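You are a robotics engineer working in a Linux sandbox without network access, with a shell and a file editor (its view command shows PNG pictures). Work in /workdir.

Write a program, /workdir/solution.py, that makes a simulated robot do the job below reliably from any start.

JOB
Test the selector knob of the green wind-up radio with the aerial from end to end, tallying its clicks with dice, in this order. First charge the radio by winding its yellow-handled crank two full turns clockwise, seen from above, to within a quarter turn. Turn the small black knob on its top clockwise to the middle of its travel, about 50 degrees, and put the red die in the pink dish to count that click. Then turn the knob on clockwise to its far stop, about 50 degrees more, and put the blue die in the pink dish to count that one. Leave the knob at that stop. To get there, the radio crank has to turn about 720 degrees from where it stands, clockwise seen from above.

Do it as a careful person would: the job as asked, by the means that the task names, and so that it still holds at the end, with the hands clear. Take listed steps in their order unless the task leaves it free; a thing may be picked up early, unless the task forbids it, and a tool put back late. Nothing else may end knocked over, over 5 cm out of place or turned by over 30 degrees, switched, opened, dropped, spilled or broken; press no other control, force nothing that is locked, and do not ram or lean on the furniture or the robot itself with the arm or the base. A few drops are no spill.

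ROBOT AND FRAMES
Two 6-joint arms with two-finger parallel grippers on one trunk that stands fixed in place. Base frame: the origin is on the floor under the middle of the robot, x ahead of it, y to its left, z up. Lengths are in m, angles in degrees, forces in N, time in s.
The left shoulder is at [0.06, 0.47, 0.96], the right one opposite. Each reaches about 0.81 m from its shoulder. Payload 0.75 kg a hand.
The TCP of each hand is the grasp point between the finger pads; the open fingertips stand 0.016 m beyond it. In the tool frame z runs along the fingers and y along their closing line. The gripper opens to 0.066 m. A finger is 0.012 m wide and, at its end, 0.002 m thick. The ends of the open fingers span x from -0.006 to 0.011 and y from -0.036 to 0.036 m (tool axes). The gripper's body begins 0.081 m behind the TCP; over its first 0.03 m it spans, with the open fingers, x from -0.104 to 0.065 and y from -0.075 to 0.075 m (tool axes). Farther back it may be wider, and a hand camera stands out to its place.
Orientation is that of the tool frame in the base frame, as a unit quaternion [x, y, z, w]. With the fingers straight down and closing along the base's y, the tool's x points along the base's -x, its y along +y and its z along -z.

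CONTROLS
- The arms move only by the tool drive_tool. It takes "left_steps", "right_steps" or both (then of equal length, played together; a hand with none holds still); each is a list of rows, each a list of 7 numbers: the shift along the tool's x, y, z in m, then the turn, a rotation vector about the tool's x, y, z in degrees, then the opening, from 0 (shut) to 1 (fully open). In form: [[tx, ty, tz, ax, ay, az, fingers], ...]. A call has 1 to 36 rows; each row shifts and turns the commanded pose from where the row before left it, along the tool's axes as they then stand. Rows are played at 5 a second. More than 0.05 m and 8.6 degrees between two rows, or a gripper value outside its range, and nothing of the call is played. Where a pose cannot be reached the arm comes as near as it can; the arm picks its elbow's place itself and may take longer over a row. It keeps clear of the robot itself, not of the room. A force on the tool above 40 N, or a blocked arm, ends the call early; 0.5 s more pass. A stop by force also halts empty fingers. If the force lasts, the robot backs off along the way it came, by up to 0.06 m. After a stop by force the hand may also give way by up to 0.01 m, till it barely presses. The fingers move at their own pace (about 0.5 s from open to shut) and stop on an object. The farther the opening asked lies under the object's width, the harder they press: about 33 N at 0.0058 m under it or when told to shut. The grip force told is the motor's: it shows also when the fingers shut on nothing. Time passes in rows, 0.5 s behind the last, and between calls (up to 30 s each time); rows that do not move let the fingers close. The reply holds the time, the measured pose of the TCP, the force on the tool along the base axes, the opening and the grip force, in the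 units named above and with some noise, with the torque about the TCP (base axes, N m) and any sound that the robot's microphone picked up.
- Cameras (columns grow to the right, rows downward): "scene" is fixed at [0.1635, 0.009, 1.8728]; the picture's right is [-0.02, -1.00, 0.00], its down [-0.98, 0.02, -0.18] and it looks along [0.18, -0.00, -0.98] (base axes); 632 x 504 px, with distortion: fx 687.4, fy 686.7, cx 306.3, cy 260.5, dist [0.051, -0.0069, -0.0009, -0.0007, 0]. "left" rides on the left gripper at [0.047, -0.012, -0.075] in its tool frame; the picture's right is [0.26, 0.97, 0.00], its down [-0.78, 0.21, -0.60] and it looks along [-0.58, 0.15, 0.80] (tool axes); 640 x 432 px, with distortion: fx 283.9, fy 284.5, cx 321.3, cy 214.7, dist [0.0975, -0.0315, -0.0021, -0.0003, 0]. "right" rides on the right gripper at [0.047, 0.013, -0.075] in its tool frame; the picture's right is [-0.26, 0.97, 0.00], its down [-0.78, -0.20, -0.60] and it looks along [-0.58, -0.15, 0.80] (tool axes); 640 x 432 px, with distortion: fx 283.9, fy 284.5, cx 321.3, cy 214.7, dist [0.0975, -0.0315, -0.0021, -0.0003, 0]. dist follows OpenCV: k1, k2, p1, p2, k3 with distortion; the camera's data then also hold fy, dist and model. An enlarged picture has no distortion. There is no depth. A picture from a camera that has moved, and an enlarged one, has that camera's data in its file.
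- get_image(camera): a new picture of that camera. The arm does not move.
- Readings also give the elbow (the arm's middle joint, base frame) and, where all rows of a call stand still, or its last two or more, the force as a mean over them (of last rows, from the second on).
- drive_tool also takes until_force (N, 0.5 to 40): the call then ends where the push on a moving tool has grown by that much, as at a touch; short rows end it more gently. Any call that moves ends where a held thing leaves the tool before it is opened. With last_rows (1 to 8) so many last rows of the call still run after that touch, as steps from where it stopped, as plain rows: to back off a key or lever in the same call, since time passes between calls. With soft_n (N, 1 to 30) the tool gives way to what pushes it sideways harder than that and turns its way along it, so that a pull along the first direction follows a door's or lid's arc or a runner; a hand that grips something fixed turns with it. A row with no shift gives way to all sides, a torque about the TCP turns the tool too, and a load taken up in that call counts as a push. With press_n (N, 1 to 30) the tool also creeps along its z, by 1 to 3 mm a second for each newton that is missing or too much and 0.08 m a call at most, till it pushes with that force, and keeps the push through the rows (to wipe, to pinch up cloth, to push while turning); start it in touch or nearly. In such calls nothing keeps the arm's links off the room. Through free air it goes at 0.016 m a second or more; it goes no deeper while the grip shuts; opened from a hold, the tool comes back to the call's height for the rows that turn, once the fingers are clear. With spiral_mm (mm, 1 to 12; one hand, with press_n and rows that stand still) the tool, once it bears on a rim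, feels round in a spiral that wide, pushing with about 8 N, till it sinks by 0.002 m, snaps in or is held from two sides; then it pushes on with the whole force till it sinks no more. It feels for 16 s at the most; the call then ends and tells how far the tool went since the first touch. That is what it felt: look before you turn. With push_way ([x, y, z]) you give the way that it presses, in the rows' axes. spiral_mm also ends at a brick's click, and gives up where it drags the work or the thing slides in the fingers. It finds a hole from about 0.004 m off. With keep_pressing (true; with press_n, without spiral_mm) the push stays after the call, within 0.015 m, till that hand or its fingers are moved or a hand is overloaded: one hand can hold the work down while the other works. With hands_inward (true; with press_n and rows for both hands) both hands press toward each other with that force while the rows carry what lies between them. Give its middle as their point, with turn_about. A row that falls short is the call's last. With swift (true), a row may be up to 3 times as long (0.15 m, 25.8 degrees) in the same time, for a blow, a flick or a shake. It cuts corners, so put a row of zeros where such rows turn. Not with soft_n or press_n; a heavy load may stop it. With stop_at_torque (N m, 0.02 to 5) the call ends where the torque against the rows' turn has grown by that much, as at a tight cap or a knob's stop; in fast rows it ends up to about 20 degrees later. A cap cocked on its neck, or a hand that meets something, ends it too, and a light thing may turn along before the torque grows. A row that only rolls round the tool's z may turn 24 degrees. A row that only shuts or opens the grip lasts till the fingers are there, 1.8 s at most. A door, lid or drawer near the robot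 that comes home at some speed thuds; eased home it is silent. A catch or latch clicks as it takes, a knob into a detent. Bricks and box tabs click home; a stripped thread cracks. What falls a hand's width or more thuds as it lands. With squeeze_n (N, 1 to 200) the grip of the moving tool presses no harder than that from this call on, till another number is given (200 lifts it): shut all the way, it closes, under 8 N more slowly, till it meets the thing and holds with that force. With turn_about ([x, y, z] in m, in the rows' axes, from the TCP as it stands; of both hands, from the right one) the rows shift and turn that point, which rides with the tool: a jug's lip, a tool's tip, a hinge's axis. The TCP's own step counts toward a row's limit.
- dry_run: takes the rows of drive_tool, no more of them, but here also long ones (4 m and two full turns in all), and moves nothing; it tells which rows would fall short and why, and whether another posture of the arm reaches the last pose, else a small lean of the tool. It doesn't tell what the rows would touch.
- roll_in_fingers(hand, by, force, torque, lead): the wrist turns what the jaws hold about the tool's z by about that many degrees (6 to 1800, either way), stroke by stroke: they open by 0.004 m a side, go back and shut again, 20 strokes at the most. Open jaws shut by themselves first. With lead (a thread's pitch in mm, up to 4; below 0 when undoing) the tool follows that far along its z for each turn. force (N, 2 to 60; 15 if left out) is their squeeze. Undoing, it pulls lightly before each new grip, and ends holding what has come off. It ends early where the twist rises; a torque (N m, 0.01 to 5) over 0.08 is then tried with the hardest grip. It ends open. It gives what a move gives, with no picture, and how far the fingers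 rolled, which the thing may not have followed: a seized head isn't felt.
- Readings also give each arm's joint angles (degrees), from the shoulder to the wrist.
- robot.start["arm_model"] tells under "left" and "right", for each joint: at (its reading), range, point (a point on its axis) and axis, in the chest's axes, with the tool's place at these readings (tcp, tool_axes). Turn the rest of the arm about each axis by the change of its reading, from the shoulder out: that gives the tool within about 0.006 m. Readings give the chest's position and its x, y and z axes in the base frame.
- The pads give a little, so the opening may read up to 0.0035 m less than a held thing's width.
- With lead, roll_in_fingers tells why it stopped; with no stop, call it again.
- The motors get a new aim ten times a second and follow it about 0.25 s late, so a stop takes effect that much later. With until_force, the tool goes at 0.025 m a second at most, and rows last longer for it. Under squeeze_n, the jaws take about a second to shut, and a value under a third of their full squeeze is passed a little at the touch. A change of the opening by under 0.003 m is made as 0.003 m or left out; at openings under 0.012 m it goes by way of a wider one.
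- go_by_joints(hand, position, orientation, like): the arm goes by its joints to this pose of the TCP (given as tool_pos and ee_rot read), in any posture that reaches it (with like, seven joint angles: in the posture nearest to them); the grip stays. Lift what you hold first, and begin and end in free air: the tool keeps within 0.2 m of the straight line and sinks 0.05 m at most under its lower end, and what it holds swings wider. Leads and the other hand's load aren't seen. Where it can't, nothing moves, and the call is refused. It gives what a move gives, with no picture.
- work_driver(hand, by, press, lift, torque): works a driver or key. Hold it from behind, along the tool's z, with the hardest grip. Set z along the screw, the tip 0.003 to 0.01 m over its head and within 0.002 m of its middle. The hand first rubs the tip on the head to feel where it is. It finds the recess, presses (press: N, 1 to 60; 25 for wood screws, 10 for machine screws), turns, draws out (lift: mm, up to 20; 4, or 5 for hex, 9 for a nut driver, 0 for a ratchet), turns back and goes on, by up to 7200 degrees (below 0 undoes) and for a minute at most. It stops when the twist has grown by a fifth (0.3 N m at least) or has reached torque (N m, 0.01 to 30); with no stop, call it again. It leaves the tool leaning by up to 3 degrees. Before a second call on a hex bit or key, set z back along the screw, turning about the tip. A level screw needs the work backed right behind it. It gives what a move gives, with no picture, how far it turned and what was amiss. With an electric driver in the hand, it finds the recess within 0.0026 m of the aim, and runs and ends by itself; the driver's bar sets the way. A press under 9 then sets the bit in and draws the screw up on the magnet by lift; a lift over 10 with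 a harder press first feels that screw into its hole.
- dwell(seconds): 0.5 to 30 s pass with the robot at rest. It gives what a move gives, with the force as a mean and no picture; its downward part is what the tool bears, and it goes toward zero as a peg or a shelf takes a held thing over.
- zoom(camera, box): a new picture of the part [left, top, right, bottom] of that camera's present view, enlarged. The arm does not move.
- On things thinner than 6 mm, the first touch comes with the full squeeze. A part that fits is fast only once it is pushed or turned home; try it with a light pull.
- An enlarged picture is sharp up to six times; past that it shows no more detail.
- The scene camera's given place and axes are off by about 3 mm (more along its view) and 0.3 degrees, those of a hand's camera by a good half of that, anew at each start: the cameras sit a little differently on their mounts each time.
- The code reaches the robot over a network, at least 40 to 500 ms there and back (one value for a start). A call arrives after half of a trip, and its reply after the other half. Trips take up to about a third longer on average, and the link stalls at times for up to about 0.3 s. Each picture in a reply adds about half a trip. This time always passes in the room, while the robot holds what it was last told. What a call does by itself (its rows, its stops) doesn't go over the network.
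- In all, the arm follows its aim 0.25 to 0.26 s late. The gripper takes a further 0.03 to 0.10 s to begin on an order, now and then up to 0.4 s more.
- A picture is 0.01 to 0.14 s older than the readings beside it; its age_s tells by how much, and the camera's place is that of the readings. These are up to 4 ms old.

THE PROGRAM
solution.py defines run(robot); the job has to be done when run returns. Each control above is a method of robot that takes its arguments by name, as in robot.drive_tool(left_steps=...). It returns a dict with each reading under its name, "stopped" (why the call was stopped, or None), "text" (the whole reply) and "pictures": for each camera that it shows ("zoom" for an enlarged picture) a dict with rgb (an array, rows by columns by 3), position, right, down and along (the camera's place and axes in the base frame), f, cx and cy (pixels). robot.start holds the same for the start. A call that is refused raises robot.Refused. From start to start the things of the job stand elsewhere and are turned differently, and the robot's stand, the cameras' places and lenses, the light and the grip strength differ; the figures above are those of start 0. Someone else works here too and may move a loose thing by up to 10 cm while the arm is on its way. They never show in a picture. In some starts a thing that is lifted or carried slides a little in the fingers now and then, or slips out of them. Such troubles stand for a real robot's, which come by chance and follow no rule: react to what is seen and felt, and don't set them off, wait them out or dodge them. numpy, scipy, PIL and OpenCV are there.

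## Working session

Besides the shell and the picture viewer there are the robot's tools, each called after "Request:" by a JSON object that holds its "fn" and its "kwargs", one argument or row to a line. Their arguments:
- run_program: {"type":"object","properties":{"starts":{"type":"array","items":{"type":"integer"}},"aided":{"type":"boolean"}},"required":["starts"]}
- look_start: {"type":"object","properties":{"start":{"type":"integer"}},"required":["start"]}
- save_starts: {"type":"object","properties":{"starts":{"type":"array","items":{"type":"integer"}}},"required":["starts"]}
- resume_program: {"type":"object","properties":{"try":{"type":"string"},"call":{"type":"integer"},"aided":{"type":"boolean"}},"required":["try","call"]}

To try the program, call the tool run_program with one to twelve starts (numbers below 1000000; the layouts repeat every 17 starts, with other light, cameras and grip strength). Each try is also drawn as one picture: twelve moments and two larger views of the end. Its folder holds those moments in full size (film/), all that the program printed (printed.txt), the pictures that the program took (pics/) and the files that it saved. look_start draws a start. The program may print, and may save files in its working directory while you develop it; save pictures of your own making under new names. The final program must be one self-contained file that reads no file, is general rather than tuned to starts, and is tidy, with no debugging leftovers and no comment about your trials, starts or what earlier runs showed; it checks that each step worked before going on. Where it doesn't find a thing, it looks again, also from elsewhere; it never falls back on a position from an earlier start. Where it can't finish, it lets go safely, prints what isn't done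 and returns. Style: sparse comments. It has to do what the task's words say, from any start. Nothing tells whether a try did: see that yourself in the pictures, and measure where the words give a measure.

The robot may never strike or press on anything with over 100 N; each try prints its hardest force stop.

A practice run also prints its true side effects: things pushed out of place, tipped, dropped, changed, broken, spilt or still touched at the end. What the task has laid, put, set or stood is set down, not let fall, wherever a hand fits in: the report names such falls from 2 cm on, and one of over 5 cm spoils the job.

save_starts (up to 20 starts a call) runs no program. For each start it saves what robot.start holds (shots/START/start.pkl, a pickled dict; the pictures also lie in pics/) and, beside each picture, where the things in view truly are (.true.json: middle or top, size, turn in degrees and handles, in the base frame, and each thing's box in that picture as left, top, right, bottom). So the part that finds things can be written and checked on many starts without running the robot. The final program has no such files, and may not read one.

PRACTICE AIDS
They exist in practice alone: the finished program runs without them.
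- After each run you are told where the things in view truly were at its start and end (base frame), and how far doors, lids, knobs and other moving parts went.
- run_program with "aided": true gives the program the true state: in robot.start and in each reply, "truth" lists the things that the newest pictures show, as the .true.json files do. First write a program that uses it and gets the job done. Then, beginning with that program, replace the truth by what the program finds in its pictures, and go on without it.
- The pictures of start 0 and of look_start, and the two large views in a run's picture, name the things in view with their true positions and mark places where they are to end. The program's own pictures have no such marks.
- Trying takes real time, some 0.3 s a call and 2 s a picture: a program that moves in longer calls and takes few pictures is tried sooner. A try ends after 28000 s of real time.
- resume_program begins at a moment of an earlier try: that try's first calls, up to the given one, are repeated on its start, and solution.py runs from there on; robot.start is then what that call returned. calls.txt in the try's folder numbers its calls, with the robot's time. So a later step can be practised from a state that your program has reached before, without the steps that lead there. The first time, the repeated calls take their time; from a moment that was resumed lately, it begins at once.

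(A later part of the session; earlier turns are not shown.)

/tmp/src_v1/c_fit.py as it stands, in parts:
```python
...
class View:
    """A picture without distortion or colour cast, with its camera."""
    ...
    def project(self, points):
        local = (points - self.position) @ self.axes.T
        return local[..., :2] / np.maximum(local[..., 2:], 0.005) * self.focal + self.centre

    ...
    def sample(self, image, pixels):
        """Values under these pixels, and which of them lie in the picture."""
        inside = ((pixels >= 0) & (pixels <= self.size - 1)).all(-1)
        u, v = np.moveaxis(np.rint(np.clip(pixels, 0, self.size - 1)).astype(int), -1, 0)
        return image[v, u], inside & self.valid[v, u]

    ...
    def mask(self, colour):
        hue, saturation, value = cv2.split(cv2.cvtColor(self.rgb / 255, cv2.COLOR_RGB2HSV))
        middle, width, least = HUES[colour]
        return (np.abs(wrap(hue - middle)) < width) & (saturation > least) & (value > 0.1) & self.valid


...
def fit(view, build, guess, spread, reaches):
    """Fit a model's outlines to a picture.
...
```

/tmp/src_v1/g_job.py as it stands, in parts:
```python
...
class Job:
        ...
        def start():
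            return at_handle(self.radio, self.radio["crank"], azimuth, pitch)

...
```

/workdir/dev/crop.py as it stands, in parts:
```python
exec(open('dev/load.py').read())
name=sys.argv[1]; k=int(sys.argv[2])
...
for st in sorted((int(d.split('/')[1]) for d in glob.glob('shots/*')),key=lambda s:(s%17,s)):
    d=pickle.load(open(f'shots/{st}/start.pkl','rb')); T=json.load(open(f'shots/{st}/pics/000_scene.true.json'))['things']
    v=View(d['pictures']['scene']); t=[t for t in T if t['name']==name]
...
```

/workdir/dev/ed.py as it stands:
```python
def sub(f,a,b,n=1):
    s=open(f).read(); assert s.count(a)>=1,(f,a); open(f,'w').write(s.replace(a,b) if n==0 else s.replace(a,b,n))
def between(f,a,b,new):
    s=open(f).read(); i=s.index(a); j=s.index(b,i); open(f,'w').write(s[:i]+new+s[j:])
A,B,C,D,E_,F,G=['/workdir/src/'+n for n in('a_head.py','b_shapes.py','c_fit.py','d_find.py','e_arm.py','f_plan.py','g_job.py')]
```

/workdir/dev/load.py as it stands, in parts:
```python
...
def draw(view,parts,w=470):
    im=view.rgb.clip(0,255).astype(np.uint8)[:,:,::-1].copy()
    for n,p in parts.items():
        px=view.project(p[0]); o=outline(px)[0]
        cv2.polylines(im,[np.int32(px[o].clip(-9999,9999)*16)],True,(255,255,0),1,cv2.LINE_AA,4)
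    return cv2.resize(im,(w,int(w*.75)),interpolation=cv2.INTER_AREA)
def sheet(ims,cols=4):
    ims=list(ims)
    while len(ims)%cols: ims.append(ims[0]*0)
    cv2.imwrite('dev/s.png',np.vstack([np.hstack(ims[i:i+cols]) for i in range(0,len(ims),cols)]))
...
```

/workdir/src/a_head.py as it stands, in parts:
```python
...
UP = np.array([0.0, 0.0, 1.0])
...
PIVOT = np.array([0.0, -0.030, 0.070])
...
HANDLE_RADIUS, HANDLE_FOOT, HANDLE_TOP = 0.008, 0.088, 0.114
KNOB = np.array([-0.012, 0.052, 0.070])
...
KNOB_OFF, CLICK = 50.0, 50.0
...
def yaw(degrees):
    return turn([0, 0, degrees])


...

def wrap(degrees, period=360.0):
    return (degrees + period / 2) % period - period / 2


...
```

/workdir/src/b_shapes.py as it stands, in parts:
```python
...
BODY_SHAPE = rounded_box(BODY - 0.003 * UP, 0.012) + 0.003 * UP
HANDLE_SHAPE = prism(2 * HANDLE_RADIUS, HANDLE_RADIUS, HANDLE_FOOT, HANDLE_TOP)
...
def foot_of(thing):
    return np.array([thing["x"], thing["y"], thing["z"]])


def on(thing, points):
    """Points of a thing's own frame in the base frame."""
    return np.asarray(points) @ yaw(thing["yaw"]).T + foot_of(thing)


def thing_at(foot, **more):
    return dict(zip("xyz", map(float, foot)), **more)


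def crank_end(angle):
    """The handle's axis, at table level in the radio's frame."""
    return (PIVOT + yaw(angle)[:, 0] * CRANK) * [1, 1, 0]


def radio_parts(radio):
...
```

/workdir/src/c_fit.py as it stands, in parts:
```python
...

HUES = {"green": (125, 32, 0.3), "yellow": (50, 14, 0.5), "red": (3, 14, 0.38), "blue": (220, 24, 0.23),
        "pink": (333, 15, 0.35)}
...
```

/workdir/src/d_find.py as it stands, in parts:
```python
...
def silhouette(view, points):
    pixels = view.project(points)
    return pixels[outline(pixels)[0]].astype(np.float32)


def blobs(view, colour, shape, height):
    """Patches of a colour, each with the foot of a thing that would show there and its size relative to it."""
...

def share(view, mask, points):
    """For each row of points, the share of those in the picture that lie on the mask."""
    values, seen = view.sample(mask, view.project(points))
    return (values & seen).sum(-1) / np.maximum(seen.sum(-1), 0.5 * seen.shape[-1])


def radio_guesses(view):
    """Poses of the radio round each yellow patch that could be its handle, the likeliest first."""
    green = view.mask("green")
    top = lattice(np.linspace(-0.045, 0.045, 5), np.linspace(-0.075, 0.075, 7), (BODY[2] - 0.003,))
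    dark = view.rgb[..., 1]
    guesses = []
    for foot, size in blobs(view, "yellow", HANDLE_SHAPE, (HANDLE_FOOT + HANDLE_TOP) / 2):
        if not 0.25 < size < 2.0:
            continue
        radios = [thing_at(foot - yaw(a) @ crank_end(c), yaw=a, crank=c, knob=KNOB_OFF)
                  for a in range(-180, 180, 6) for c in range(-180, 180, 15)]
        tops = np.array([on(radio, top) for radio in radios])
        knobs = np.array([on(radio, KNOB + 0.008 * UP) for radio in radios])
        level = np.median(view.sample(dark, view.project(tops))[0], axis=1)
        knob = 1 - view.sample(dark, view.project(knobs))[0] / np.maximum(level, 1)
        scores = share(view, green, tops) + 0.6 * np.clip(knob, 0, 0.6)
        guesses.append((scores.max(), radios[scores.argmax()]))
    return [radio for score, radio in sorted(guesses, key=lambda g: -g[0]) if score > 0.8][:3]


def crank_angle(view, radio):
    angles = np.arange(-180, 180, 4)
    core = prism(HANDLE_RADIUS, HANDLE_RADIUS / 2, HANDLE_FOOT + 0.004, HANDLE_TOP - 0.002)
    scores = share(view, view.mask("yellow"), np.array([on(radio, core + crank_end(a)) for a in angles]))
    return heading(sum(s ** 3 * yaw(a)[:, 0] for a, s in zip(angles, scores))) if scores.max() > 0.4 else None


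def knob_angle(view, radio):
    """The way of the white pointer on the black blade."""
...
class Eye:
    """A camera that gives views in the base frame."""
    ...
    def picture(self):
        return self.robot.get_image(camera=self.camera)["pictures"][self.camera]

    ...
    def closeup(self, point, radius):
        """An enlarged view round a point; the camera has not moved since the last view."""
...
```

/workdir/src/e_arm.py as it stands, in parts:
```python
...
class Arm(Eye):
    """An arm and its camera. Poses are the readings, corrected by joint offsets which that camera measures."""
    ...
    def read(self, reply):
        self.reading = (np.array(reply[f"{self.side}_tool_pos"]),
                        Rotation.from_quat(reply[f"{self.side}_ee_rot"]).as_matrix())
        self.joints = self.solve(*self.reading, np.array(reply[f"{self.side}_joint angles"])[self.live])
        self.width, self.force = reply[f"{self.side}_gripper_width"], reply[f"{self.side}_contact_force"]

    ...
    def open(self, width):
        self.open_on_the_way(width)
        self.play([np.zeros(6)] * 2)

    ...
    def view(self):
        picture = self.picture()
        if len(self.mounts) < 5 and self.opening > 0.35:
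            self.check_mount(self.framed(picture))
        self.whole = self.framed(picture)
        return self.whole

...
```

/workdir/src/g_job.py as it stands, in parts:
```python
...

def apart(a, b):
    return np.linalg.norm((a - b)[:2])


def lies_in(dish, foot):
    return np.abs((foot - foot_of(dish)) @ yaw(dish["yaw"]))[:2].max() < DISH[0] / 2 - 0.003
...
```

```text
truly, at the start (base frame, m): radio crank middle [0.5, -0.205, 0.843], turned to 0.0 degrees (shut 0.0, open 360.0); wind-up radio mode dial middle [0.488, -0.098, 0.829], turned to 0.0 degrees (shut 0.0, open 100.0); number die middle [0.299, 0.178, 0.759], turned 166.0 degrees; sweet dish middle [0.452, 0.075, 0.765], turned -20.0 degrees; number die middle [0.245, -0.008, 0.759], turned 24.0 degrees; wind-up radio middle [0.5, -0.15, 0.85], turned -90.0 degrees; tag printer print button middle [0.524, 0.202, 0.788], slid to -0.0 (shut 0.0, open 0.003); plastic drawer tag middle [0.47, 0.24, 0.753], turned -90.0 degrees; tag printer u button middle [0.552, 0.188, 0.788], slid to -0.0 (shut 0.0, open 0.003); tag printer t button middle [0.552, 0.217, 0.788], slid to -0.0 (shut 0.0, open 0.003); tag printer k button middle [0.578, 0.188, 0.788], slid to -0.0 (shut 0.0, open 0.003); counting coin bank zero button middle [0.645, 0.033, 0.851], slid to -0.0 (shut 0.0, open 0.003); tag printer s button middle [0.552, 0.246, 0.788], slid to -0.0 (shut 0.0, open 0.003); badge blank middle [0.485, -0.37, 0.753], turned 22.0 degrees; tag printer g button middle [0.578, 0.217, 0.788], slid to -0.0 (shut 0.0, open 0.003); tag printer r button middle [0.552, 0.275, 0.788], slid to -0.0 (shut 0.0, open 0.003)
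truly, at the end (base frame, m): radio crank middle [0.5, -0.205, 0.843], turned to 0.0 degrees (shut 0.0, open 360.0); wind-up radio mode dial middle [0.488, -0.098, 0.829], turned to 0.0 degrees (shut 0.0, open 100.0); number die middle [0.299, 0.178, 0.759], turned 166.0 degrees; sweet dish middle [0.452, 0.075, 0.765], turned -20.0 degrees; number die middle [0.245, -0.008, 0.759], turned 24.0 degrees; plastic drawer tag middle [0.47, 0.24, 0.753], turned -90.0 degrees; plastic drawer tag middle [0.47, 0.32, 0.753], turned -90.0 degrees; tag printer print button middle [0.524, 0.202, 0.788], slid to -0.0 (shut 0.0, open 0.003); tag printer clear button middle [0.524, 0.318, 0.788], slid to -0.0 (shut 0.0, open 0.003); tag printer s button middle [0.552, 0.246, 0.788], slid to -0.0 (shut 0.0, open 0.003); tag printer t button middle [0.552, 0.217, 0.788], slid to -0.0 (shut 0.0, open 0.003); tag printer r button middle [0.552, 0.275, 0.788], slid to -0.0 (shut 0.0, open 0.003); tag printer u button middle [0.552, 0.188, 0.788], slid to -0.0 (shut 0.0, open 0.003); tag printer o button middle [0.552, 0.304, 0.788], slid to -0.0 (shut 0.0, open 0.003); tag printer m button middle [0.552, 0.333, 0.788], slid to -0.0 (shut 0.0, open 0.003); block battery middle [0.485, 0.415, 0.758], turned -90.0 degrees
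truly, parts that move: radio crank turns from 0 (shut) to 360 (open) degrees: 0 at the start, 0 to 0 on the way, 0 at the end; wind-up radio mode dial turns from 0 (shut) to 100 (open) degrees: 0 at the start, 0 to 0 on the way, 0 at the end; tag printer print button slides from 0 (shut) to 3 (open) mm: -0 at the start, -0 to -0 on the way, -0 at the end; tag printer u button slides from 0 (shut) to 3 (open) mm: -0 at the start, -0 to -0 on the way, -0 at the end; tag printer t button slides from 0 (shut) to 3 (open) mm: -0 at the start, -0 to -0 on the way, -0 at the end; tag printer k button slides from 0 (shut) to 3 (open) mm: -0 at the start, -0 to -0 on the way, -0 at the end; counting coin bank zero button slides from 0 (shut) to 3 (open) mm: -0 at the start, -0 to -0 on the way, -0 at the end; tag printer s button slides from 0 (shut) to 3 (open) mm: -0 at the start, -0 to -0 on the way, -0 at the end

start 62: the program ran to its end; ended at 53 s after 29 calls; force stops 0; side effects: none; picture: runs/020_start62/film.png
truly, at the start (base frame, m): radio crank middle [0.5, -0.205, 0.843], turned to 0.0 degrees (shut 0.0, open 360.0); wind-up radio mode dial middle [0.488, -0.098, 0.829], turned to 0.0 degrees (shut 0.0, open 100.0); number die middle [0.299, 0.178, 0.759], turned 166.0 degrees; sweet dish middle [0.452, 0.075, 0.765], turned -20.0 degrees; number die middle [0.245, -0.008, 0.759], turned 24.0 degrees; tag printer print button middle [0.524, 0.202, 0.788], slid to -0.0 (shut 0.0, open 0.003); tag printer u button middle [0.552, 0.188, 0.788], slid to -0.0 (shut 0.0, open 0.003); plastic drawer tag middle [0.47, 0.24, 0.753], turned -90.0 degrees; tag printer t button middle [0.552, 0.217, 0.788], slid to -0.0 (shut 0.0, open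 0.003); tag printer k button middle [0.578, 0.188, 0.788], slid to -0.0 (shut 0.0, open 0.003); tag printer s button middle [0.552, 0.246, 0.788], slid to -0.0 (shut 0.0, open 0.003); wind-up radio middle [0.5, -0.15, 0.85], turned -90.0 degrees; tag printer g button middle [0.578, 0.217, 0.788], slid to -0.0 (shut 0.0, open 0.003); counting coin bank zero button middle [0.645, 0.033, 0.851], slid to -0.0 (shut 0.0, open 0.003); tag printer r button middle [0.552, 0.275, 0.788], slid to -0.0 (shut 0.0, open 0.003); tag printer e button middle [0.578, 0.246, 0.788], slid to -0.0 (shut 0.0, open 0.003)
truly, at the end (base frame, m): radio crank middle [0.5, -0.205, 0.843], turned to 0.0 degrees (shut 0.0, open 360.0); wind-up radio mode dial middle [0.488, -0.098, 0.829], turned to 0.0 degrees (shut 0.0, open 100.0); number die middle [0.299, 0.178, 0.759], turned 166.0 degrees; sweet dish middle [0.452, 0.075, 0.765], turned -20.0 degrees; number die middle [0.245, -0.008, 0.759], turned 24.0 degrees; plastic drawer tag middle [0.47, 0.24, 0.753], turned -90.0 degrees; plastic drawer tag middle [0.47, 0.32, 0.753], turned -90.0 degrees; tag printer print button middle [0.524, 0.202, 0.788], slid to -0.0 (shut 0.0, open 0.003); tag printer clear button middle [0.524, 0.318, 0.788], slid to -0.0 (shut 0.0, open 0.003); tag printer s button middle [0.552, 0.246, 0.788], slid to -0.0 (shut 0.0, open 0.003); tag printer t button middle [0.552, 0.217, 0.788], slid to -0.0 (shut 0.0, open 0.003); tag printer r button middle [0.552, 0.275, 0.788], slid to -0.0 (shut 0.0, open 0.003); tag printer u button middle [0.552, 0.188, 0.788], slid to -0.0 (shut 0.0, open 0.003); tag printer o button middle [0.552, 0.304, 0.788], slid to -0.0 (shut 0.0, open 0.003); tag printer m button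 middle [0.552, 0.333, 0.788], slid to -0.0 (shut 0.0, open 0.003); block battery middle [0.485, 0.415, 0.758], turned -90.0 degrees
truly, parts that move: radio crank turns from 0 (shut) to 360 (open) degrees: 0 at the start, 0 to 0 on the way, 0 at the end; wind-up radio mode dial turns from 0 (shut) to 100 (open) degrees: 0 at the start, 0 to 0 on the way, 0 at the end; tag printer print button slides from 0 (shut) to 3 (open) mm: -0 at the start, -0 to -0 on the way, -0 at the end; tag printer u button slides from 0 (shut) to 3 (open) mm: -0 at the start, -0 to -0 on the way, -0 at the end; tag printer t button slides from 0 (shut) to 3 (open) mm: -0 at the start, -0 to -0 on the way, -0 at the end; tag printer k button slides from 0 (shut) to 3 (open) mm: -0 at the start, -0 to -0 on the way, -0 at the end; tag printer s button slides from 0 (shut) to 3 (open) mm: -0 at the start, -0 to -0 on the way, -0 at the end; tag printer g button slides from 0 (shut) to 3 (open) mm: -0 at the start, -0 to -0 on the way, -0 at the end

start 75: the program ran to its end; ended at 56 s after 29 calls; force stops 0; side effects: none; picture: runs/020_start75/film.png
truly, at the start (base frame, m): radio crank middle [0.5, -0.155, 0.843], turned to 0.0 degrees (shut 0.0, open 360.0); wind-up radio mode dial middle [0.488, -0.048, 0.829], turned to 0.0 degrees (shut 0.0, open 100.0); number die middle [0.398, 0.168, 0.759], turned -137.0 degrees; sweet dish middle [0.434, 0.069, 0.765], turned -123.0 degrees; number die middle [0.243, 0.03, 0.759], turned 95.0 degrees; tag printer print button middle [0.524, 0.252, 0.788], slid to -0.0 (shut 0.0, open 0.003); tag printer u button middle [0.552, 0.238, 0.788], slid to -0.0 (shut 0.0, open 0.003); plastic drawer tag middle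 [0.47, 0.29, 0.753], turned -90.0 degrees; tag printer t button middle [0.552, 0.267, 0.788], slid to -0.0 (shut 0.0, open 0.003); counting coin bank zero button middle [0.645, 0.083, 0.851], slid to -0.0 (shut 0.0, open 0.003); tag printer k button middle [0.578, 0.238, 0.788], slid to -0.0 (shut 0.0, open 0.003); wind-up radio middle [0.5, -0.1, 0.85], turned -90.0 degrees; tag printer s button middle [0.552, 0.296, 0.788], slid to -0.0 (shut 0.0, open 0.003); tag printer g button middle [0.578, 0.267, 0.788], slid to -0.0 (shut 0.0, open 0.003); tag printer r button middle [0.552, 0.325, 0.788], slid to -0.0 (shut 0.0, open 0.003); tag printer e button middle [0.578, 0.296, 0.788], slid to -0.0 (shut 0.0, open 0.003)
truly, at the end (base frame, m): radio crank middle [0.5, -0.155, 0.843], turned to 0.0 degrees (shut 0.0, open 360.0); wind-up radio mode dial middle [0.488, -0.048, 0.829], turned to 0.0 degrees (shut 0.0, open 100.0); number die middle [0.398, 0.168, 0.759], turned -137.0 degrees; sweet dish middle [0.434, 0.069, 0.765], turned -123.0 degrees; number die middle [0.243, 0.03, 0.759], turned 95.0 degrees; plastic drawer tag middle [0.47, 0.29, 0.753], turned -90.0 degrees; tag printer print button middle [0.524, 0.252, 0.788], slid to -0.0 (shut 0.0, open 0.003); plastic drawer tag middle [0.47, 0.37, 0.753], turned -90.0 degrees; tag printer u button middle [0.552, 0.238, 0.788], slid to -0.0 (shut 0.0, open 0.003); tag printer clear button middle [0.524, 0.368, 0.788], slid to -0.0 (shut 0.0, open 0.003); tag printer t button middle [0.552, 0.267, 0.788], slid to -0.0 (shut 0.0, open 0.003); tag printer s button middle [0.552, 0.296, 0.788], slid to -0.0 (shut 0.0, open 0.003); tag printer r button middle [0.552, 0.325, 0.788], slid to -0.0 (shut 0.0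, open 0.003); tag printer o button middle [0.552, 0.354, 0.788], slid to -0.0 (shut 0.0, open 0.003); tag printer k button middle [0.578, 0.238, 0.788], slid to -0.0 (shut 0.0, open 0.003); tag printer g button middle [0.578, 0.267, 0.788], slid to -0.0 (shut 0.0, open 0.003)
truly, parts that move: radio crank turns from 0 (shut) to 360 (open) degrees: 0 at the start, 0 to 0 on the way, 0 at the end; wind-up radio mode dial turns from 0 (shut) to 100 (open) degrees: 0 at the start, 0 to 0 on the way, 0 at the end; tag printer print button slides from 0 (shut) to 3 (open) mm: -0 at the start, -0 to -0 on the way, -0 at the end; tag printer u button slides from 0 (shut) to 3 (open) mm: -0 at the start, -0 to -0 on the way, -0 at the end; tag printer t button slides from 0 (shut) to 3 (open) mm: -0 at the start, -0 to -0 on the way, -0 at the end; counting coin bank zero button slides from 0 (shut) to 3 (open) mm: -0 at the start, -0 to -0 on the way, -0 at the end; tag printer k button slides from 0 (shut) to 3 (open) mm: -0 at the start, -0 to -0 on the way, -0 at the end; tag printer s button slides from 0 (shut) to 3 (open) mm: -0 at the start, -0 to -0 on the way, -0 at the end

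start 61: the program ran to its end; ended at 49 s after 29 calls; force stops 0; side effects: none; picture: runs/020_start61/film.png
truly, at the start (base frame, m): radio crank middle [0.5, -0.155, 0.843], turned to 0.0 degrees (shut 0.0, open 360.0); wind-up radio mode dial middle [0.488, -0.048, 0.829], turned to 0.0 degrees (shut 0.0, open 100.0); number die middle [0.405, 0.255, 0.759], turned -13.0 degrees; sweet dish middle [0.462, 0.082, 0.765], turned -174.0 degrees; number die middle [0.349, -0.023, 0.759], turned 110.0 degrees; tag printer print button middle [0.524, 0.252, 0.788], slid to -0.0 (shut 0.0, open 0.003); tag printer u button middle [0.552, 0.238, 0.788], slid to -0.0 (shut 0.0, open 0.003); plastic drawer tag middle [0.47, 0.29, 0.753], turned -90.0 degrees; tag printer t button middle [0.552, 0.267, 0.788], slid to -0.0 (shut 0.0, open 0.003); counting coin bank zero button middle [0.645, 0.083, 0.851], slid to -0.0 (shut 0.0, open 0.003); tag printer k button middle [0.578, 0.238, 0.788], slid to -0.0 (shut 0.0, open 0.003); tag printer s button middle [0.552, 0.296, 0.788], slid to -0.0 (shut 0.0, open 0.003); wind-up radio middle [0.5, -0.1, 0.85], turned -90.0 degrees; tag printer g button middle [0.578, 0.267, 0.788], slid to -0.0 (shut 0.0, open 0.003); tag printer r button middle [0.552, 0.325, 0.788], slid to -0.0 (shut 0.0, open 0.003); tag printer e button middle [0.578, 0.296, 0.788], slid to -0.0 (shut 0.0, open 0.003)
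truly, at the end (base frame, m): radio crank middle [0.5, -0.155, 0.843], turned to 0.0 degrees (shut 0.0, open 360.0); wind-up radio mode dial middle [0.488, -0.048, 0.829], turned to 0.0 degrees (shut 0.0, open 100.0); number die middle [0.405, 0.255, 0.759], turned -13.0 degrees; sweet dish middle [0.462, 0.082, 0.765], turned -174.0 degrees; number die middle [0.349, -0.023, 0.759], turned 110.0 degrees; plastic drawer tag middle [0.47, 0.29, 0.753], turned -90.0 degrees; tag printer print button middle [0.524, 0.252, 0.788], slid to -0.0 (shut 0.0, open 0.003); plastic drawer tag middle [0.47, 0.37, 0.753], turned -90.0 degrees; tag printer u button middle [0.552, 0.238, 0.788], slid to -0.0 (shut 0.0, open 0.003); tag printer t button middle [0.552, 0.267, 0.788], slid to -0.0 (shut 0.0, open 0.003); tag printer clear button middle [0.524, 0.368, 0.788], slid to -0.0 (shut 0.0, open 0.003); tag printer s button middle [0.552, 0.296, 0.788], slid to -0.0 (shut 0.0, open 0.003); tag printer r button middle [0.552, 0.325, 0.788], slid to -0.0 (shut 0.0, open 0.003); tag printer o button middle [0.552, 0.354, 0.788], slid to -0.0 (shut 0.0, open 0.003); tag printer k button middle [0.578, 0.238, 0.788], slid to -0.0 (shut 0.0, open 0.003); tag printer g button middle [0.578, 0.267, 0.788], slid to -0.0 (shut 0.0, open 0.003)
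truly, parts that move: radio crank turns from 0 (shut) to 360 (open) degrees: 0 at the start, 0 to 0 on the way, 0 at the end; wind-up radio mode dial turns from 0 (shut) to 100 (open) degrees: 0 at the start, 0 to 0 on the way, 0 at the end; tag printer print button slides from 0 (shut) to 3 (open) mm: -0 at the start, -0 to -0 on the way, -0 at the end; tag printer u button slides from 0 (shut) to 3 (open) mm: -0 at the start, -0 to -0 on the way, -0 at the end; tag printer t button slides from 0 (shut) to 3 (open) mm: -0 at the start, -0 to -0 on the way, -0 at the end; counting coin bank zero button slides from 0 (shut) to 3 (open) mm: -0 at the start, -0 to -0 on the way, -0 at the end; tag printer k button slides from 0 (shut) to 3 (open) mm: -0 at the start, -0 to -0 on the way, -0 at the end; tag printer s button slides from 0 (shut) to 3 (open) mm: -0 at the start, -0 to -0 on the way, -0 at the end

start 16: the program ran to its end; ended at 65 s after 29 calls; force stops 0; side effects: none; picture: runs/020_start16/film.png
truly, at the start (base frame, m): radio crank middle [0.5, -0.155, 0.843], turned to 0.0 degrees (shut 0.0, open 360.0); wind-up radio mode dial middle [0.488, -0.048, 0.829], turned to 0.0 degrees (shut 0.0, open 100.0); number die middle [0.329, 0.069, 0.759], turned 8.0 degrees; sweet dish middle [0.421, 0.151, 0.765], turned -178.0 degrees; number die middle [0.241, 0.036, 0.759], turned -173.0 degrees; wind-up radio middle [0.5, -0.1, 0.85], turned -90.0 degrees; badge blank middle [0.485, -0.32, 0.753], turned 22.0 degrees; badge blank middle [0.485, -0.38, 0.753], turned -34.0 degrees; tag printer print button middle [0.524, 0.252, 0.788], slid to -0.0 (shut 0.0, open 0.003); tag printer u button middle [0.552, 0.238, 0.788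], slid to -0.0 (shut 0.0, open 0.003); plastic drawer tag middle [0.47, 0.29, 0.753], turned -90.0 degrees; tag printer t button middle [0.552, 0.267, 0.788], slid to -0.0 (shut 0.0, open 0.003); badge blank middle [0.485, -0.44, 0.753], turned -19.0 degrees; tag printer k button middle [0.578, 0.238, 0.788], slid to -0.0 (shut 0.0, open 0.003); counting coin bank zero button middle [0.645, 0.083, 0.851], slid to -0.0 (shut 0.0, open 0.003); tag printer s button middle [0.552, 0.296, 0.788], slid to -0.0 (shut 0.0, open 0.003)
truly, at the end (base frame, m): radio crank middle [0.5, -0.155, 0.843], turned to 0.0 degrees (shut 0.0, open 360.0); wind-up radio mode dial middle [0.488, -0.048, 0.829], turned to 0.0 degrees (shut 0.0, open 100.0); number die middle [0.329, 0.069, 0.759], turned 8.0 degrees; sweet dish middle [0.421, 0.151, 0.765], turned -178.0 degrees; number die middle [0.241, 0.036, 0.759], turned -173.0 degrees; plastic drawer tag middle [0.47, 0.29, 0.753], turned -90.0 degrees; tag printer print button middle [0.524, 0.252, 0.788], slid to -0.0 (shut 0.0, open 0.003); plastic drawer tag middle [0.47, 0.37, 0.753], turned -90.0 degrees; tag printer u button middle [0.552, 0.238, 0.788], slid to -0.0 (shut 0.0, open 0.003); tag printer clear button middle [0.524, 0.368, 0.788], slid to -0.0 (shut 0.0, open 0.003); tag printer t button middle [0.552, 0.267, 0.788], slid to -0.0 (shut 0.0, open 0.003); tag printer s button middle [0.552, 0.296, 0.788], slid to -0.0 (shut 0.0, open 0.003); tag printer r button middle [0.552, 0.325, 0.788], slid to -0.0 (shut 0.0, open 0.003); tag printer o button middle [0.552, 0.354, 0.788], slid to -0.0 (shut 0.0, open 0.003); tag printer k button middle [0.578, 0.238, 0.788], slid to -0.0 (shut 0.0, open 0.003); tag printer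 g button middle [0.578, 0.267, 0.788], slid to -0.0 (shut 0.0, open 0.003)
truly, parts that move: radio crank turns from 0 (shut) to 360 (open) degrees: 0 at the start, 0 to 0 on the way, 0 at the end; wind-up radio mode dial turns from 0 (shut) to 100 (open) degrees: 0 at the start, 0 to 0 on the way, 0 at the end; tag printer print button slides from 0 (shut) to 3 (open) mm: -0 at the start, -0 to -0 on the way, -0 at the end; tag printer u button slides from 0 (shut) to 3 (open) mm: -0 at the start, -0 to -0 on the way, -0 at the end; tag printer t button slides from 0 (shut) to 3 (open) mm: -0 at the start, -0 to -0 on the way, -0 at the end; tag printer k button slides from 0 (shut) to 3 (open) mm: -0 at the start, -0 to -0 on the way, -0 at the end; counting coin bank zero button slides from 0 (shut) to 3 (open) mm: -0 at the start, -0 to -0 on the way, -0 at the end; tag printer s button slides from 0 (shut) to 3 (open) mm: -0 at the start, -0 to -0 on the way, -0 at the end
```

```bash
cd /workdir && cat >> dev/load.py <<'EOF'
class Comp(Fake):
    """Zooms pieced together from the real ones taken after the same picture."""
    def __init__(s,L,i,cam):
        super().__init__(L[i][2]['pictures'][cam]); s.z=[]; s.start=L[0][2]; s.reply=L[i][2]
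        while i+1<len(L) and L[i+1][0]=='zoom': i+=1; s.z.append(L[i][2]['pictures']['zoom'])
        s.z.sort(key=lambda z:z['f'])
    def zoom(s,camera,box):
        q=super().zoom(camera,box)['pictures']['zoom']
        KA=lambda p:np.array([[p['f'],0,p['cx']],[0,p['f'],p['cy']],[0,0,1]])@np.array([p[k] for k in('right','down','along')])
        for z in s.z:
            H=KA(q)@np.linalg.inv(KA(z)); size=q['rgb'].shape[1::-1]
            src=z['rgb'] if z['f']<1.3*q['f'] else cv2.GaussianBlur(z['rgb'],(0,0),.4*z['f']/q['f'])
            w=cv2.warpPerspective(src,H,size,flags=cv2.INTER_CUBIC); m=cv2.warpPerspective(np.ones(src.shape[:2],np.uint8),H,size,flags=cv2.INTER_NEAREST)
            m=cv2.erode(m,np.ones((5,5),np.uint8))>0; q['rgb'][m]=w[m]
        return {'pictures':{'zoom':q}}
def cases(pat='020',cams=('scene',),first=99):
    for d in sorted(glob.glob(f'runs/{pat}_*')):
        L=pickle.load(open(d+'/log.pkl','rb')); k=0
        T0=json.load(open(f"shots/{int(d.split('start')[1])%17}/pics/000_scene.true.json"))['things']
        for i,l in enumerate(L):
            if l[0]=='get_image' and l[1]['camera'] in cams and k<first:
                k+=1; cam=l[1]['camera']; F=Comp(L,i,cam)
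                if cam=='scene': eye=Eye(F,cam)
                else:
                    eye=Arm(F,cam); eye.read([x[2] for x in L[:i] if f'{cam}_tool_pos' in x[2]][-1]); eye.opening=0
                eye.view()
                yield f"{d[5:8]}/{d.split('start')[1]}#{i}{cam[0]}",eye,(l[2].get('truth') or T0),T0
EOF
cat > dev/sv.py <<'EOF'
exec(open('dev/load.py').read())
ims=[]
for name,eye,T,T0 in cases(cams=tuple(sys.argv[1].split(',')),first=int(sys.argv[2])):
    im=cv2.resize(eye.whole.rgb.clip(0,255).astype(np.uint8)[:,:,::-1],(384,300),interpolation=cv2.INTER_AREA); cv2.putText(im,name,(2,14),0,.5,(0,0,255),1); ims.append(im)
sheet(ims,4)
EOF
python3 dev/sv.py scene 1
```

```text
(no output)
```

View /workdir/dev/s.png

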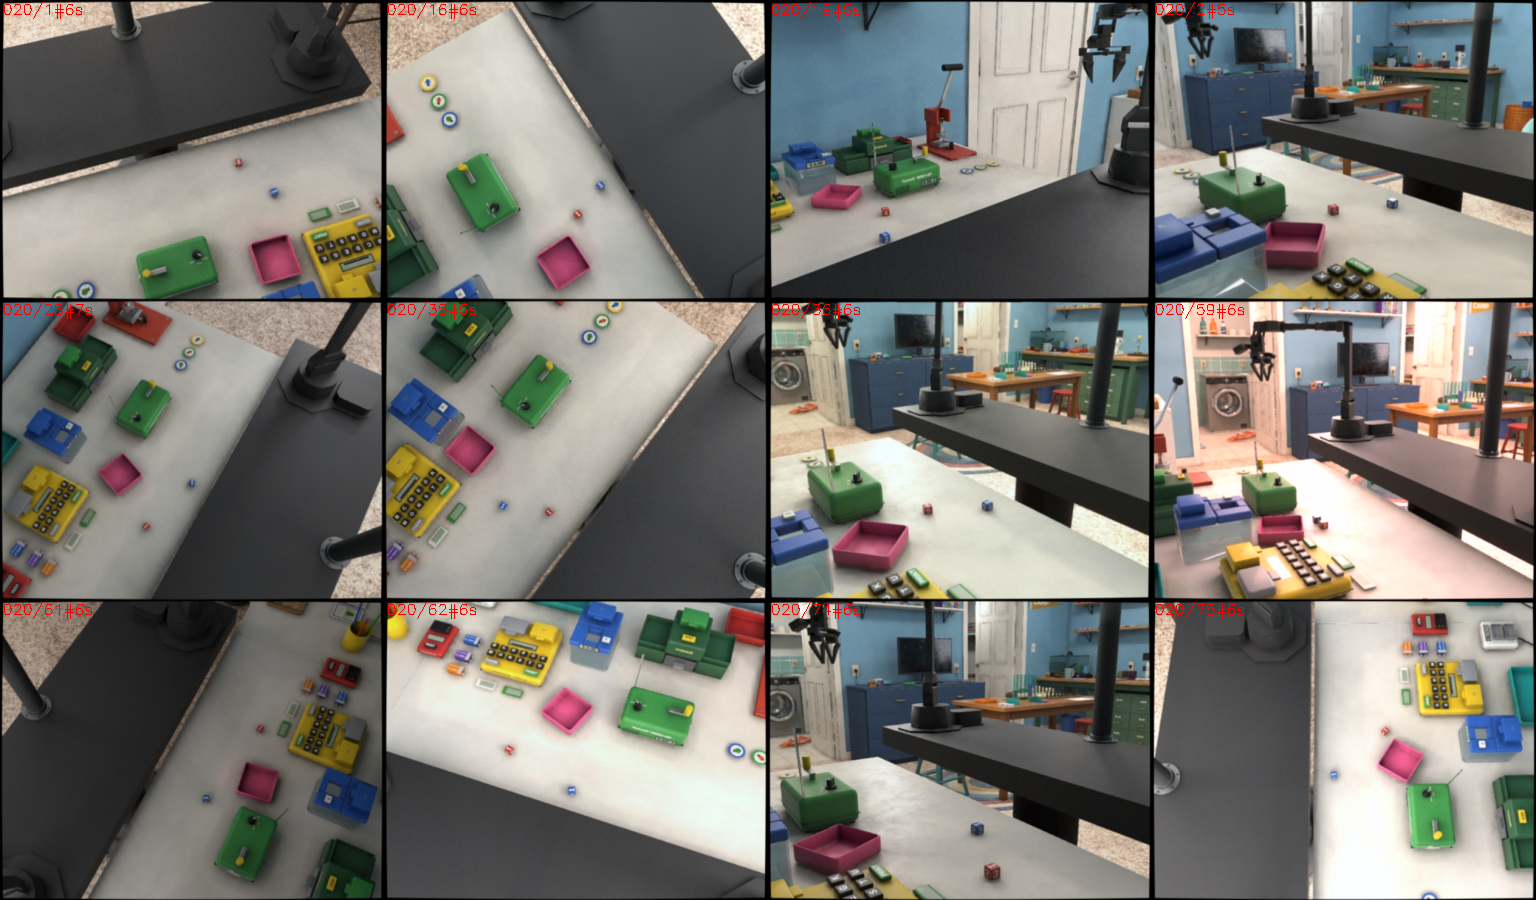

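```bash
cd /workdir && python3 - <<'EOF'
exec(open('dev/load.py').read())
ims=[]
for name,eye,T,T0 in cases(cams=('left','right')):
    if name.split('/')[1].split('#')[0] not in('2','59','75'): continue
    im=cv2.resize(eye.whole.rgb.clip(0,255).astype(np.uint8)[:,:,::-1],(384,260),interpolation=cv2.INTER_AREA); cv2.putText(im,name,(2,14),0,.5,(0,0,255),1); ims.append(im)
sheet(ims,4)
EOF
```

```text
(no output)
```

View /workdir/dev/s.png

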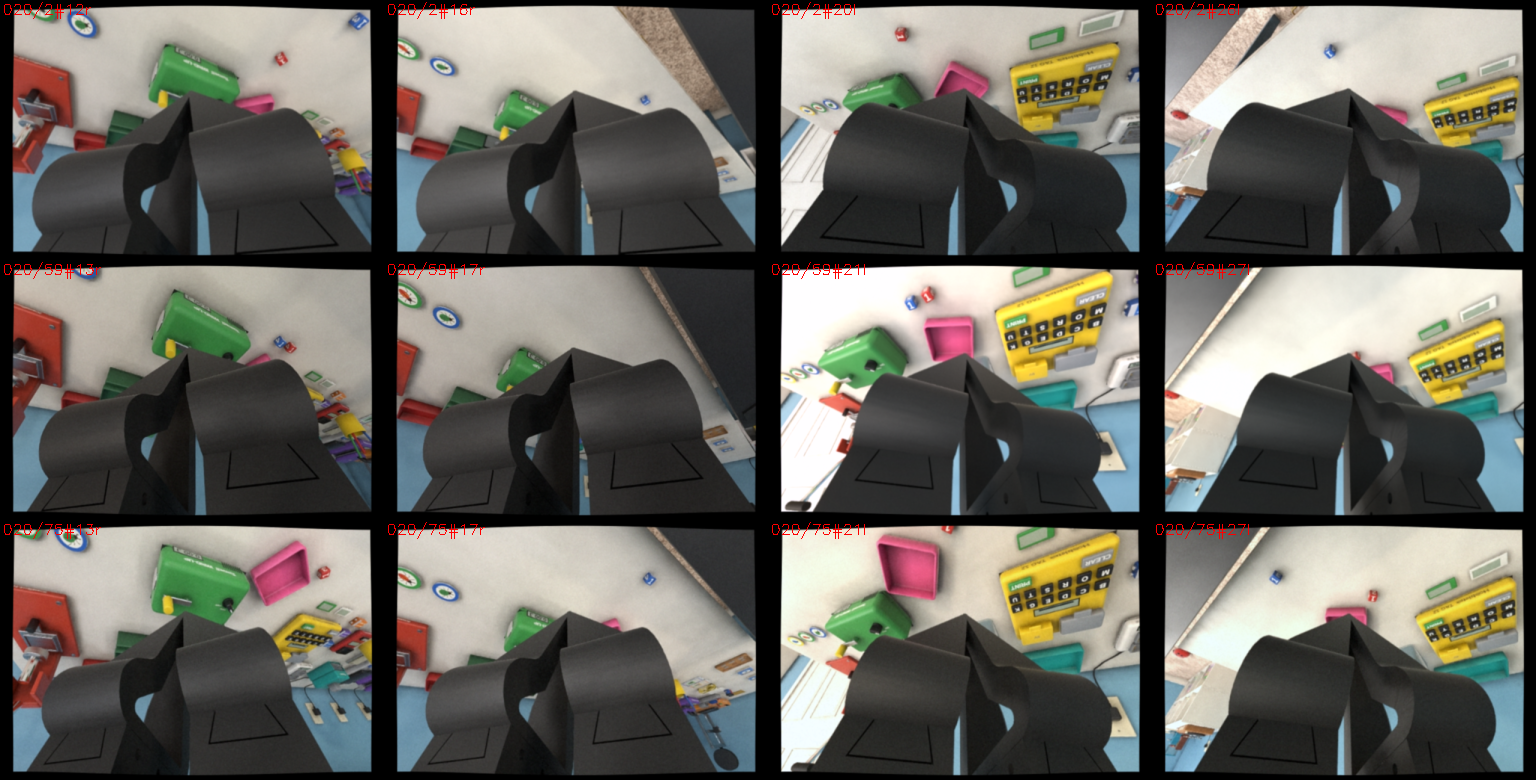

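```bash
cd /workdir && cat > dev/p1.py <<'EOF'
exec(open('dev/ed.py').read())
between(D,'def radio_guesses(view):','def crank_angle','''def hull_ring(view, points, count=40):
    """Evenly spaced pixels round the outline of these points, from its middle."""
    hull = silhouette(view, points)
    hull = np.vstack([hull, hull[:1]])
    ends = np.append(0, np.cumsum(np.linalg.norm(np.diff(hull, axis=0), axis=1)))
    ring = np.column_stack([np.interp(np.arange(count) * ends[-1] / count, ends, values) for values in hull.T])
    return ring - ring.mean(0), ring.mean(0)


def radio_guesses(view):
    """Poses of the radio round each yellow patch that could be its handle, the likeliest first."""
    green, cranks, guesses = view.mask("green"), np.arange(-180, 180, 12), []
    ends = np.array([crank_end(angle) for angle in cranks])
    for foot, size in blobs(view, "yellow", HANDLE_SHAPE, (HANDLE_FOOT + HANDLE_TOP) / 2):
        for angle in range(-180, 180, 6) if 0.2 < size < 2.0 else ():
            feet = foot - ends @ yaw(angle).T
            ring, middle = hull_ring(view, on(thing_at(feet.mean(0), yaw=angle), BODY_SHAPE))
            middles = (middle + view.project(feet) - view.project(feet.mean(0)))[:, None]
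            inside = share(view, green, middles + np.vstack([0.9 * ring, 0.6 * ring]))
            outside = share(view, green, middles + 1.15 * ring)
            spots = view.project(feet[:, None] + (KNOB + [[0, 0, 0.006], [0.03, -0.02, 0], [0, -0.03, 0]]) @ yaw(angle).T)
            knob, *beside = view.sample(view.rgb[..., 1], spots)[0].T
            scores = inside - 0.7 * outside + 0.4 * np.clip(1 - knob / (np.mean(beside, axis=0) + 1), 0, 0.6)
            best = scores.argmax()
            guesses.append((scores[best], thing_at(feet[best], yaw=angle, crank=cranks[best], knob=KNOB_OFF)))
    kept = []
    for score, radio in sorted(guesses, key=lambda guess: -guess[0]):
        if score > 0.5 and all(abs(wrap(radio["yaw"] - other["yaw"])) > 25 or apart(foot_of(radio), foot_of(other)) > 0.05
                               for other in kept):
            kept.append(dict(radio, score=score))
    return kept[:4]


''')
between(D,'def share(view, mask, points):','def hull_ring','''def share(view, mask, pixels):
    """For each row of pixels, the share of those in the picture that lie on the mask."""
    values, seen = view.sample(mask, pixels)
    return (values & seen).sum(-1) / np.maximum(seen.sum(-1), 0.6 * seen.shape[-1])


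''')
sub(D,'scores = share(view, view.mask("yellow"), np.array([on(radio, core + crank_end(a)) for a in angles]))',
 'pixels = view.project(np.array([on(radio, core + crank_end(a)) for a in angles]))\n    scores = share(view, view.mask("yellow"), pixels)')
sub(G,'''def apart(a, b):
    return np.linalg.norm((a - b)[:2])


''','')
sub(A,'def wrap(','''def apart(a, b):
    return np.linalg.norm((a - b)[:2])


def wrap(''')
sub(C,'"green": (125, 32, 0.3)','"green": (120, 38, 0.2)')
EOF
python3 dev/p1.py && cat > dev/tg.py <<'EOF'
exec(open('dev/load.py').read())
from multiprocessing import Pool
def rep(name,view,T0):
    piv=np.array([t for t in T0 if t['name']=='radio crank'][0]['pivot']); t0=time.time()
    G=radio_guesses(view); ok=[apart(on(g,PIVOT),piv)<.03 and abs(g['yaw'])<15 for g in G]
    return (bool(ok[:1]==[True]),f"{name} {ok} "+' '.join(f"{g['score']:.2f}/{g['yaw']}/{apart(on(g,PIVOT),piv)*1000:.0f}" for g in G)+f' {time.time()-t0:.1f}s',G[0]['score'] if G else 0)
def one(st):
    d=pickle.load(open(f'shots/{st}/start.pkl','rb')); T=json.load(open(f'shots/{st%17}/pics/000_scene.true.json'))['things']
    return rep(st,View(d['pictures']['scene']),T)
for name,eye,T,T0 in cases(): print(rep(name,eye.whole,T0)[1])
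with Pool(2) as p:
    R=p.map(one,range(77))
for ok,s,sc in R:
    if not ok or sc<.85: print(s)
EOF
export OMP_NUM_THREADS=1 OPENBLAS_NUM_THREADS=1; python3 dev/tg.py
```

```text
020/1#6s [True, False, False, False] 1.20/0/8 0.96/-90/6 0.76/-120/6 0.74/-60/8 0.3s
020/16#6s [True, np.False_, np.False_, np.False_] 1.14/0/6 0.82/-60/239 0.77/0/251 0.74/-30/253 0.1s
020/19#5s [True, False, False, False] 1.12/0/17 0.86/-30/13 0.79/-96/13 0.75/-60/14 0.1s
020/2#5s [True, False, False, False] 0.95/0/17 0.76/30/29 0.69/150/23 0.56/72/20 0.1s
020/28#7s [True, np.False_, np.False_, np.False_] 1.22/0/7 0.76/-150/256 0.71/0/250 0.70/-90/237 0.3s
020/35#5s [True, np.False_, np.False_, np.False_] 1.15/0/10 0.83/-180/237 0.79/-48/233 0.75/-120/237 0.4s
020/36#6s [True, False, False, False] 1.14/0/6 0.80/30/29 0.71/174/6 0.66/-96/23 0.1s
020/59#6s [True, np.False_, np.False_, np.False_] 0.79/-6/18 0.73/-42/254 0.70/24/33 0.69/-120/255 0.1s
020/61#6s [True, np.False_, np.False_, np.False_] 1.20/0/6 0.84/0/253 0.84/-114/243 0.80/-42/254 0.3s
020/62#6s [True, np.False_, False, np.False_] 1.18/0/5 0.67/-84/249 0.64/-30/16 0.62/-180/255 0.3s
020/74#6s [True, np.False_, False, False] 1.02/0/16 0.74/30/31 0.70/-180/19 0.58/-84/20 0.1s
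020/75#6s [True, np.False_, np.False_, np.False_] 1.19/0/2 0.80/-180/246 0.78/-36/246 0.74/-114/234 0.3s
59 [True, np.False_, np.False_, np.False_] 0.80/-6/17 0.73/-42/254 0.69/-120/255 0.67/24/36 0.1s
```

```bash
cd /workdir && cat > dev/tr.py <<'EOF'
exec(open('dev/load.py').read())
ims=[]
for name,eye,T,T0 in cases():
    piv=np.array([t for t in T0 if t['name']=='radio crank'][0]['pivot'])
    spread = dict(x=0.01, y=0.01, z=0.003, yaw=5, crank=8); out=name
    for k,guess in enumerate(radio_guesses(eye.whole)[:3]):
        view = eye.closeup(on(guess, 0.06 * UP), 0.14)
        radio, support = fit(view, radio_parts, guess, spread, (0.012, 0.008, 0.005, 0.003))
        radio["knob"] = knob_angle(view, radio)
        radio, support = fit(view, radio_parts, radio, dict(spread, knob=8), (0.002, 0.0015))
        out+=' | '+' '.join(f'{v*100:3.0f}' for v in support.values())
        if k==0: out+=f" {np.round((on(radio,PIVOT)-piv)*1000)} {radio['yaw']:.1f} {radio['crank']:.0f} {radio['knob']:.0f}"; ims.append(draw(view,radio_parts(radio),380))
    print(out)
sheet(ims,4)
EOF
python3 dev/tr.py
```

```text
020/1#6s |  77  85  95  50  93 [-1.  7. -3.] 0.1 -90 52 |  53  82   0   0   0 |   5  92   0   0   0
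020/16#6s |  82  88 100  50  86 [ 3.  1. -4.] -0.3 -90 49 |   0  22   0   0   0 |  27  21   0   0   0
020/19#5s |  78  65  75  75  93 [2. 2. 4.] -0.2 -91 31 |  67  72  93  80 100 |  25  75   0  15  57
020/2#5s |  55  80  91  91  57 [ -2. -15.   1.] 0.5 -90 48 |  18  82  96  91  93 |   7  88  21   0   0
020/28#7s |  80 100  92  79  93 [ 3.  0. -2.] 0.0 -90 46 |   1  28  23   0   0 |   2  28   0   0   0
020/35#5s |  78  95 100  58 100 [ -6.  -3. -10.] 0.3 -89 47 |   1  22   0   0   0 |   0  22  23   0   7
020/36#6s |  66  65  87  86  57 [ 1. -3.  0.] 0.2 -90 47 |  11  72  22  41  36 |  14  57  13   0  20
020/59#6s |  55  75  47  11   7 [ 5. 13. -1.] -0.8 -89 -65 |   7  10  57   0   0 |  17  78  48  50  79
020/61#6s |  82  98  84  58  86 [ 0.  5. -2.] -0.0 -90 53 |   0  18   0   0   0 |   0  15   0   0   0
020/62#6s |  91  92  84  92 100 [-1. -4.  0.] -0.1 -89 50 |   1   8   0  13   7 |   9 100  13   0   0
020/74#6s |  63  80  33  20  50 [-0. -3. -3.] 0.2 -89 16 |   9  80  29  26   0 |  39  32  35  58   0
020/75#6s |  69  98  92  75 100 [-1. -1. -3.] 0.1 -90 51 |   0  20   0   0   0 |   0  12   0   0   0
```

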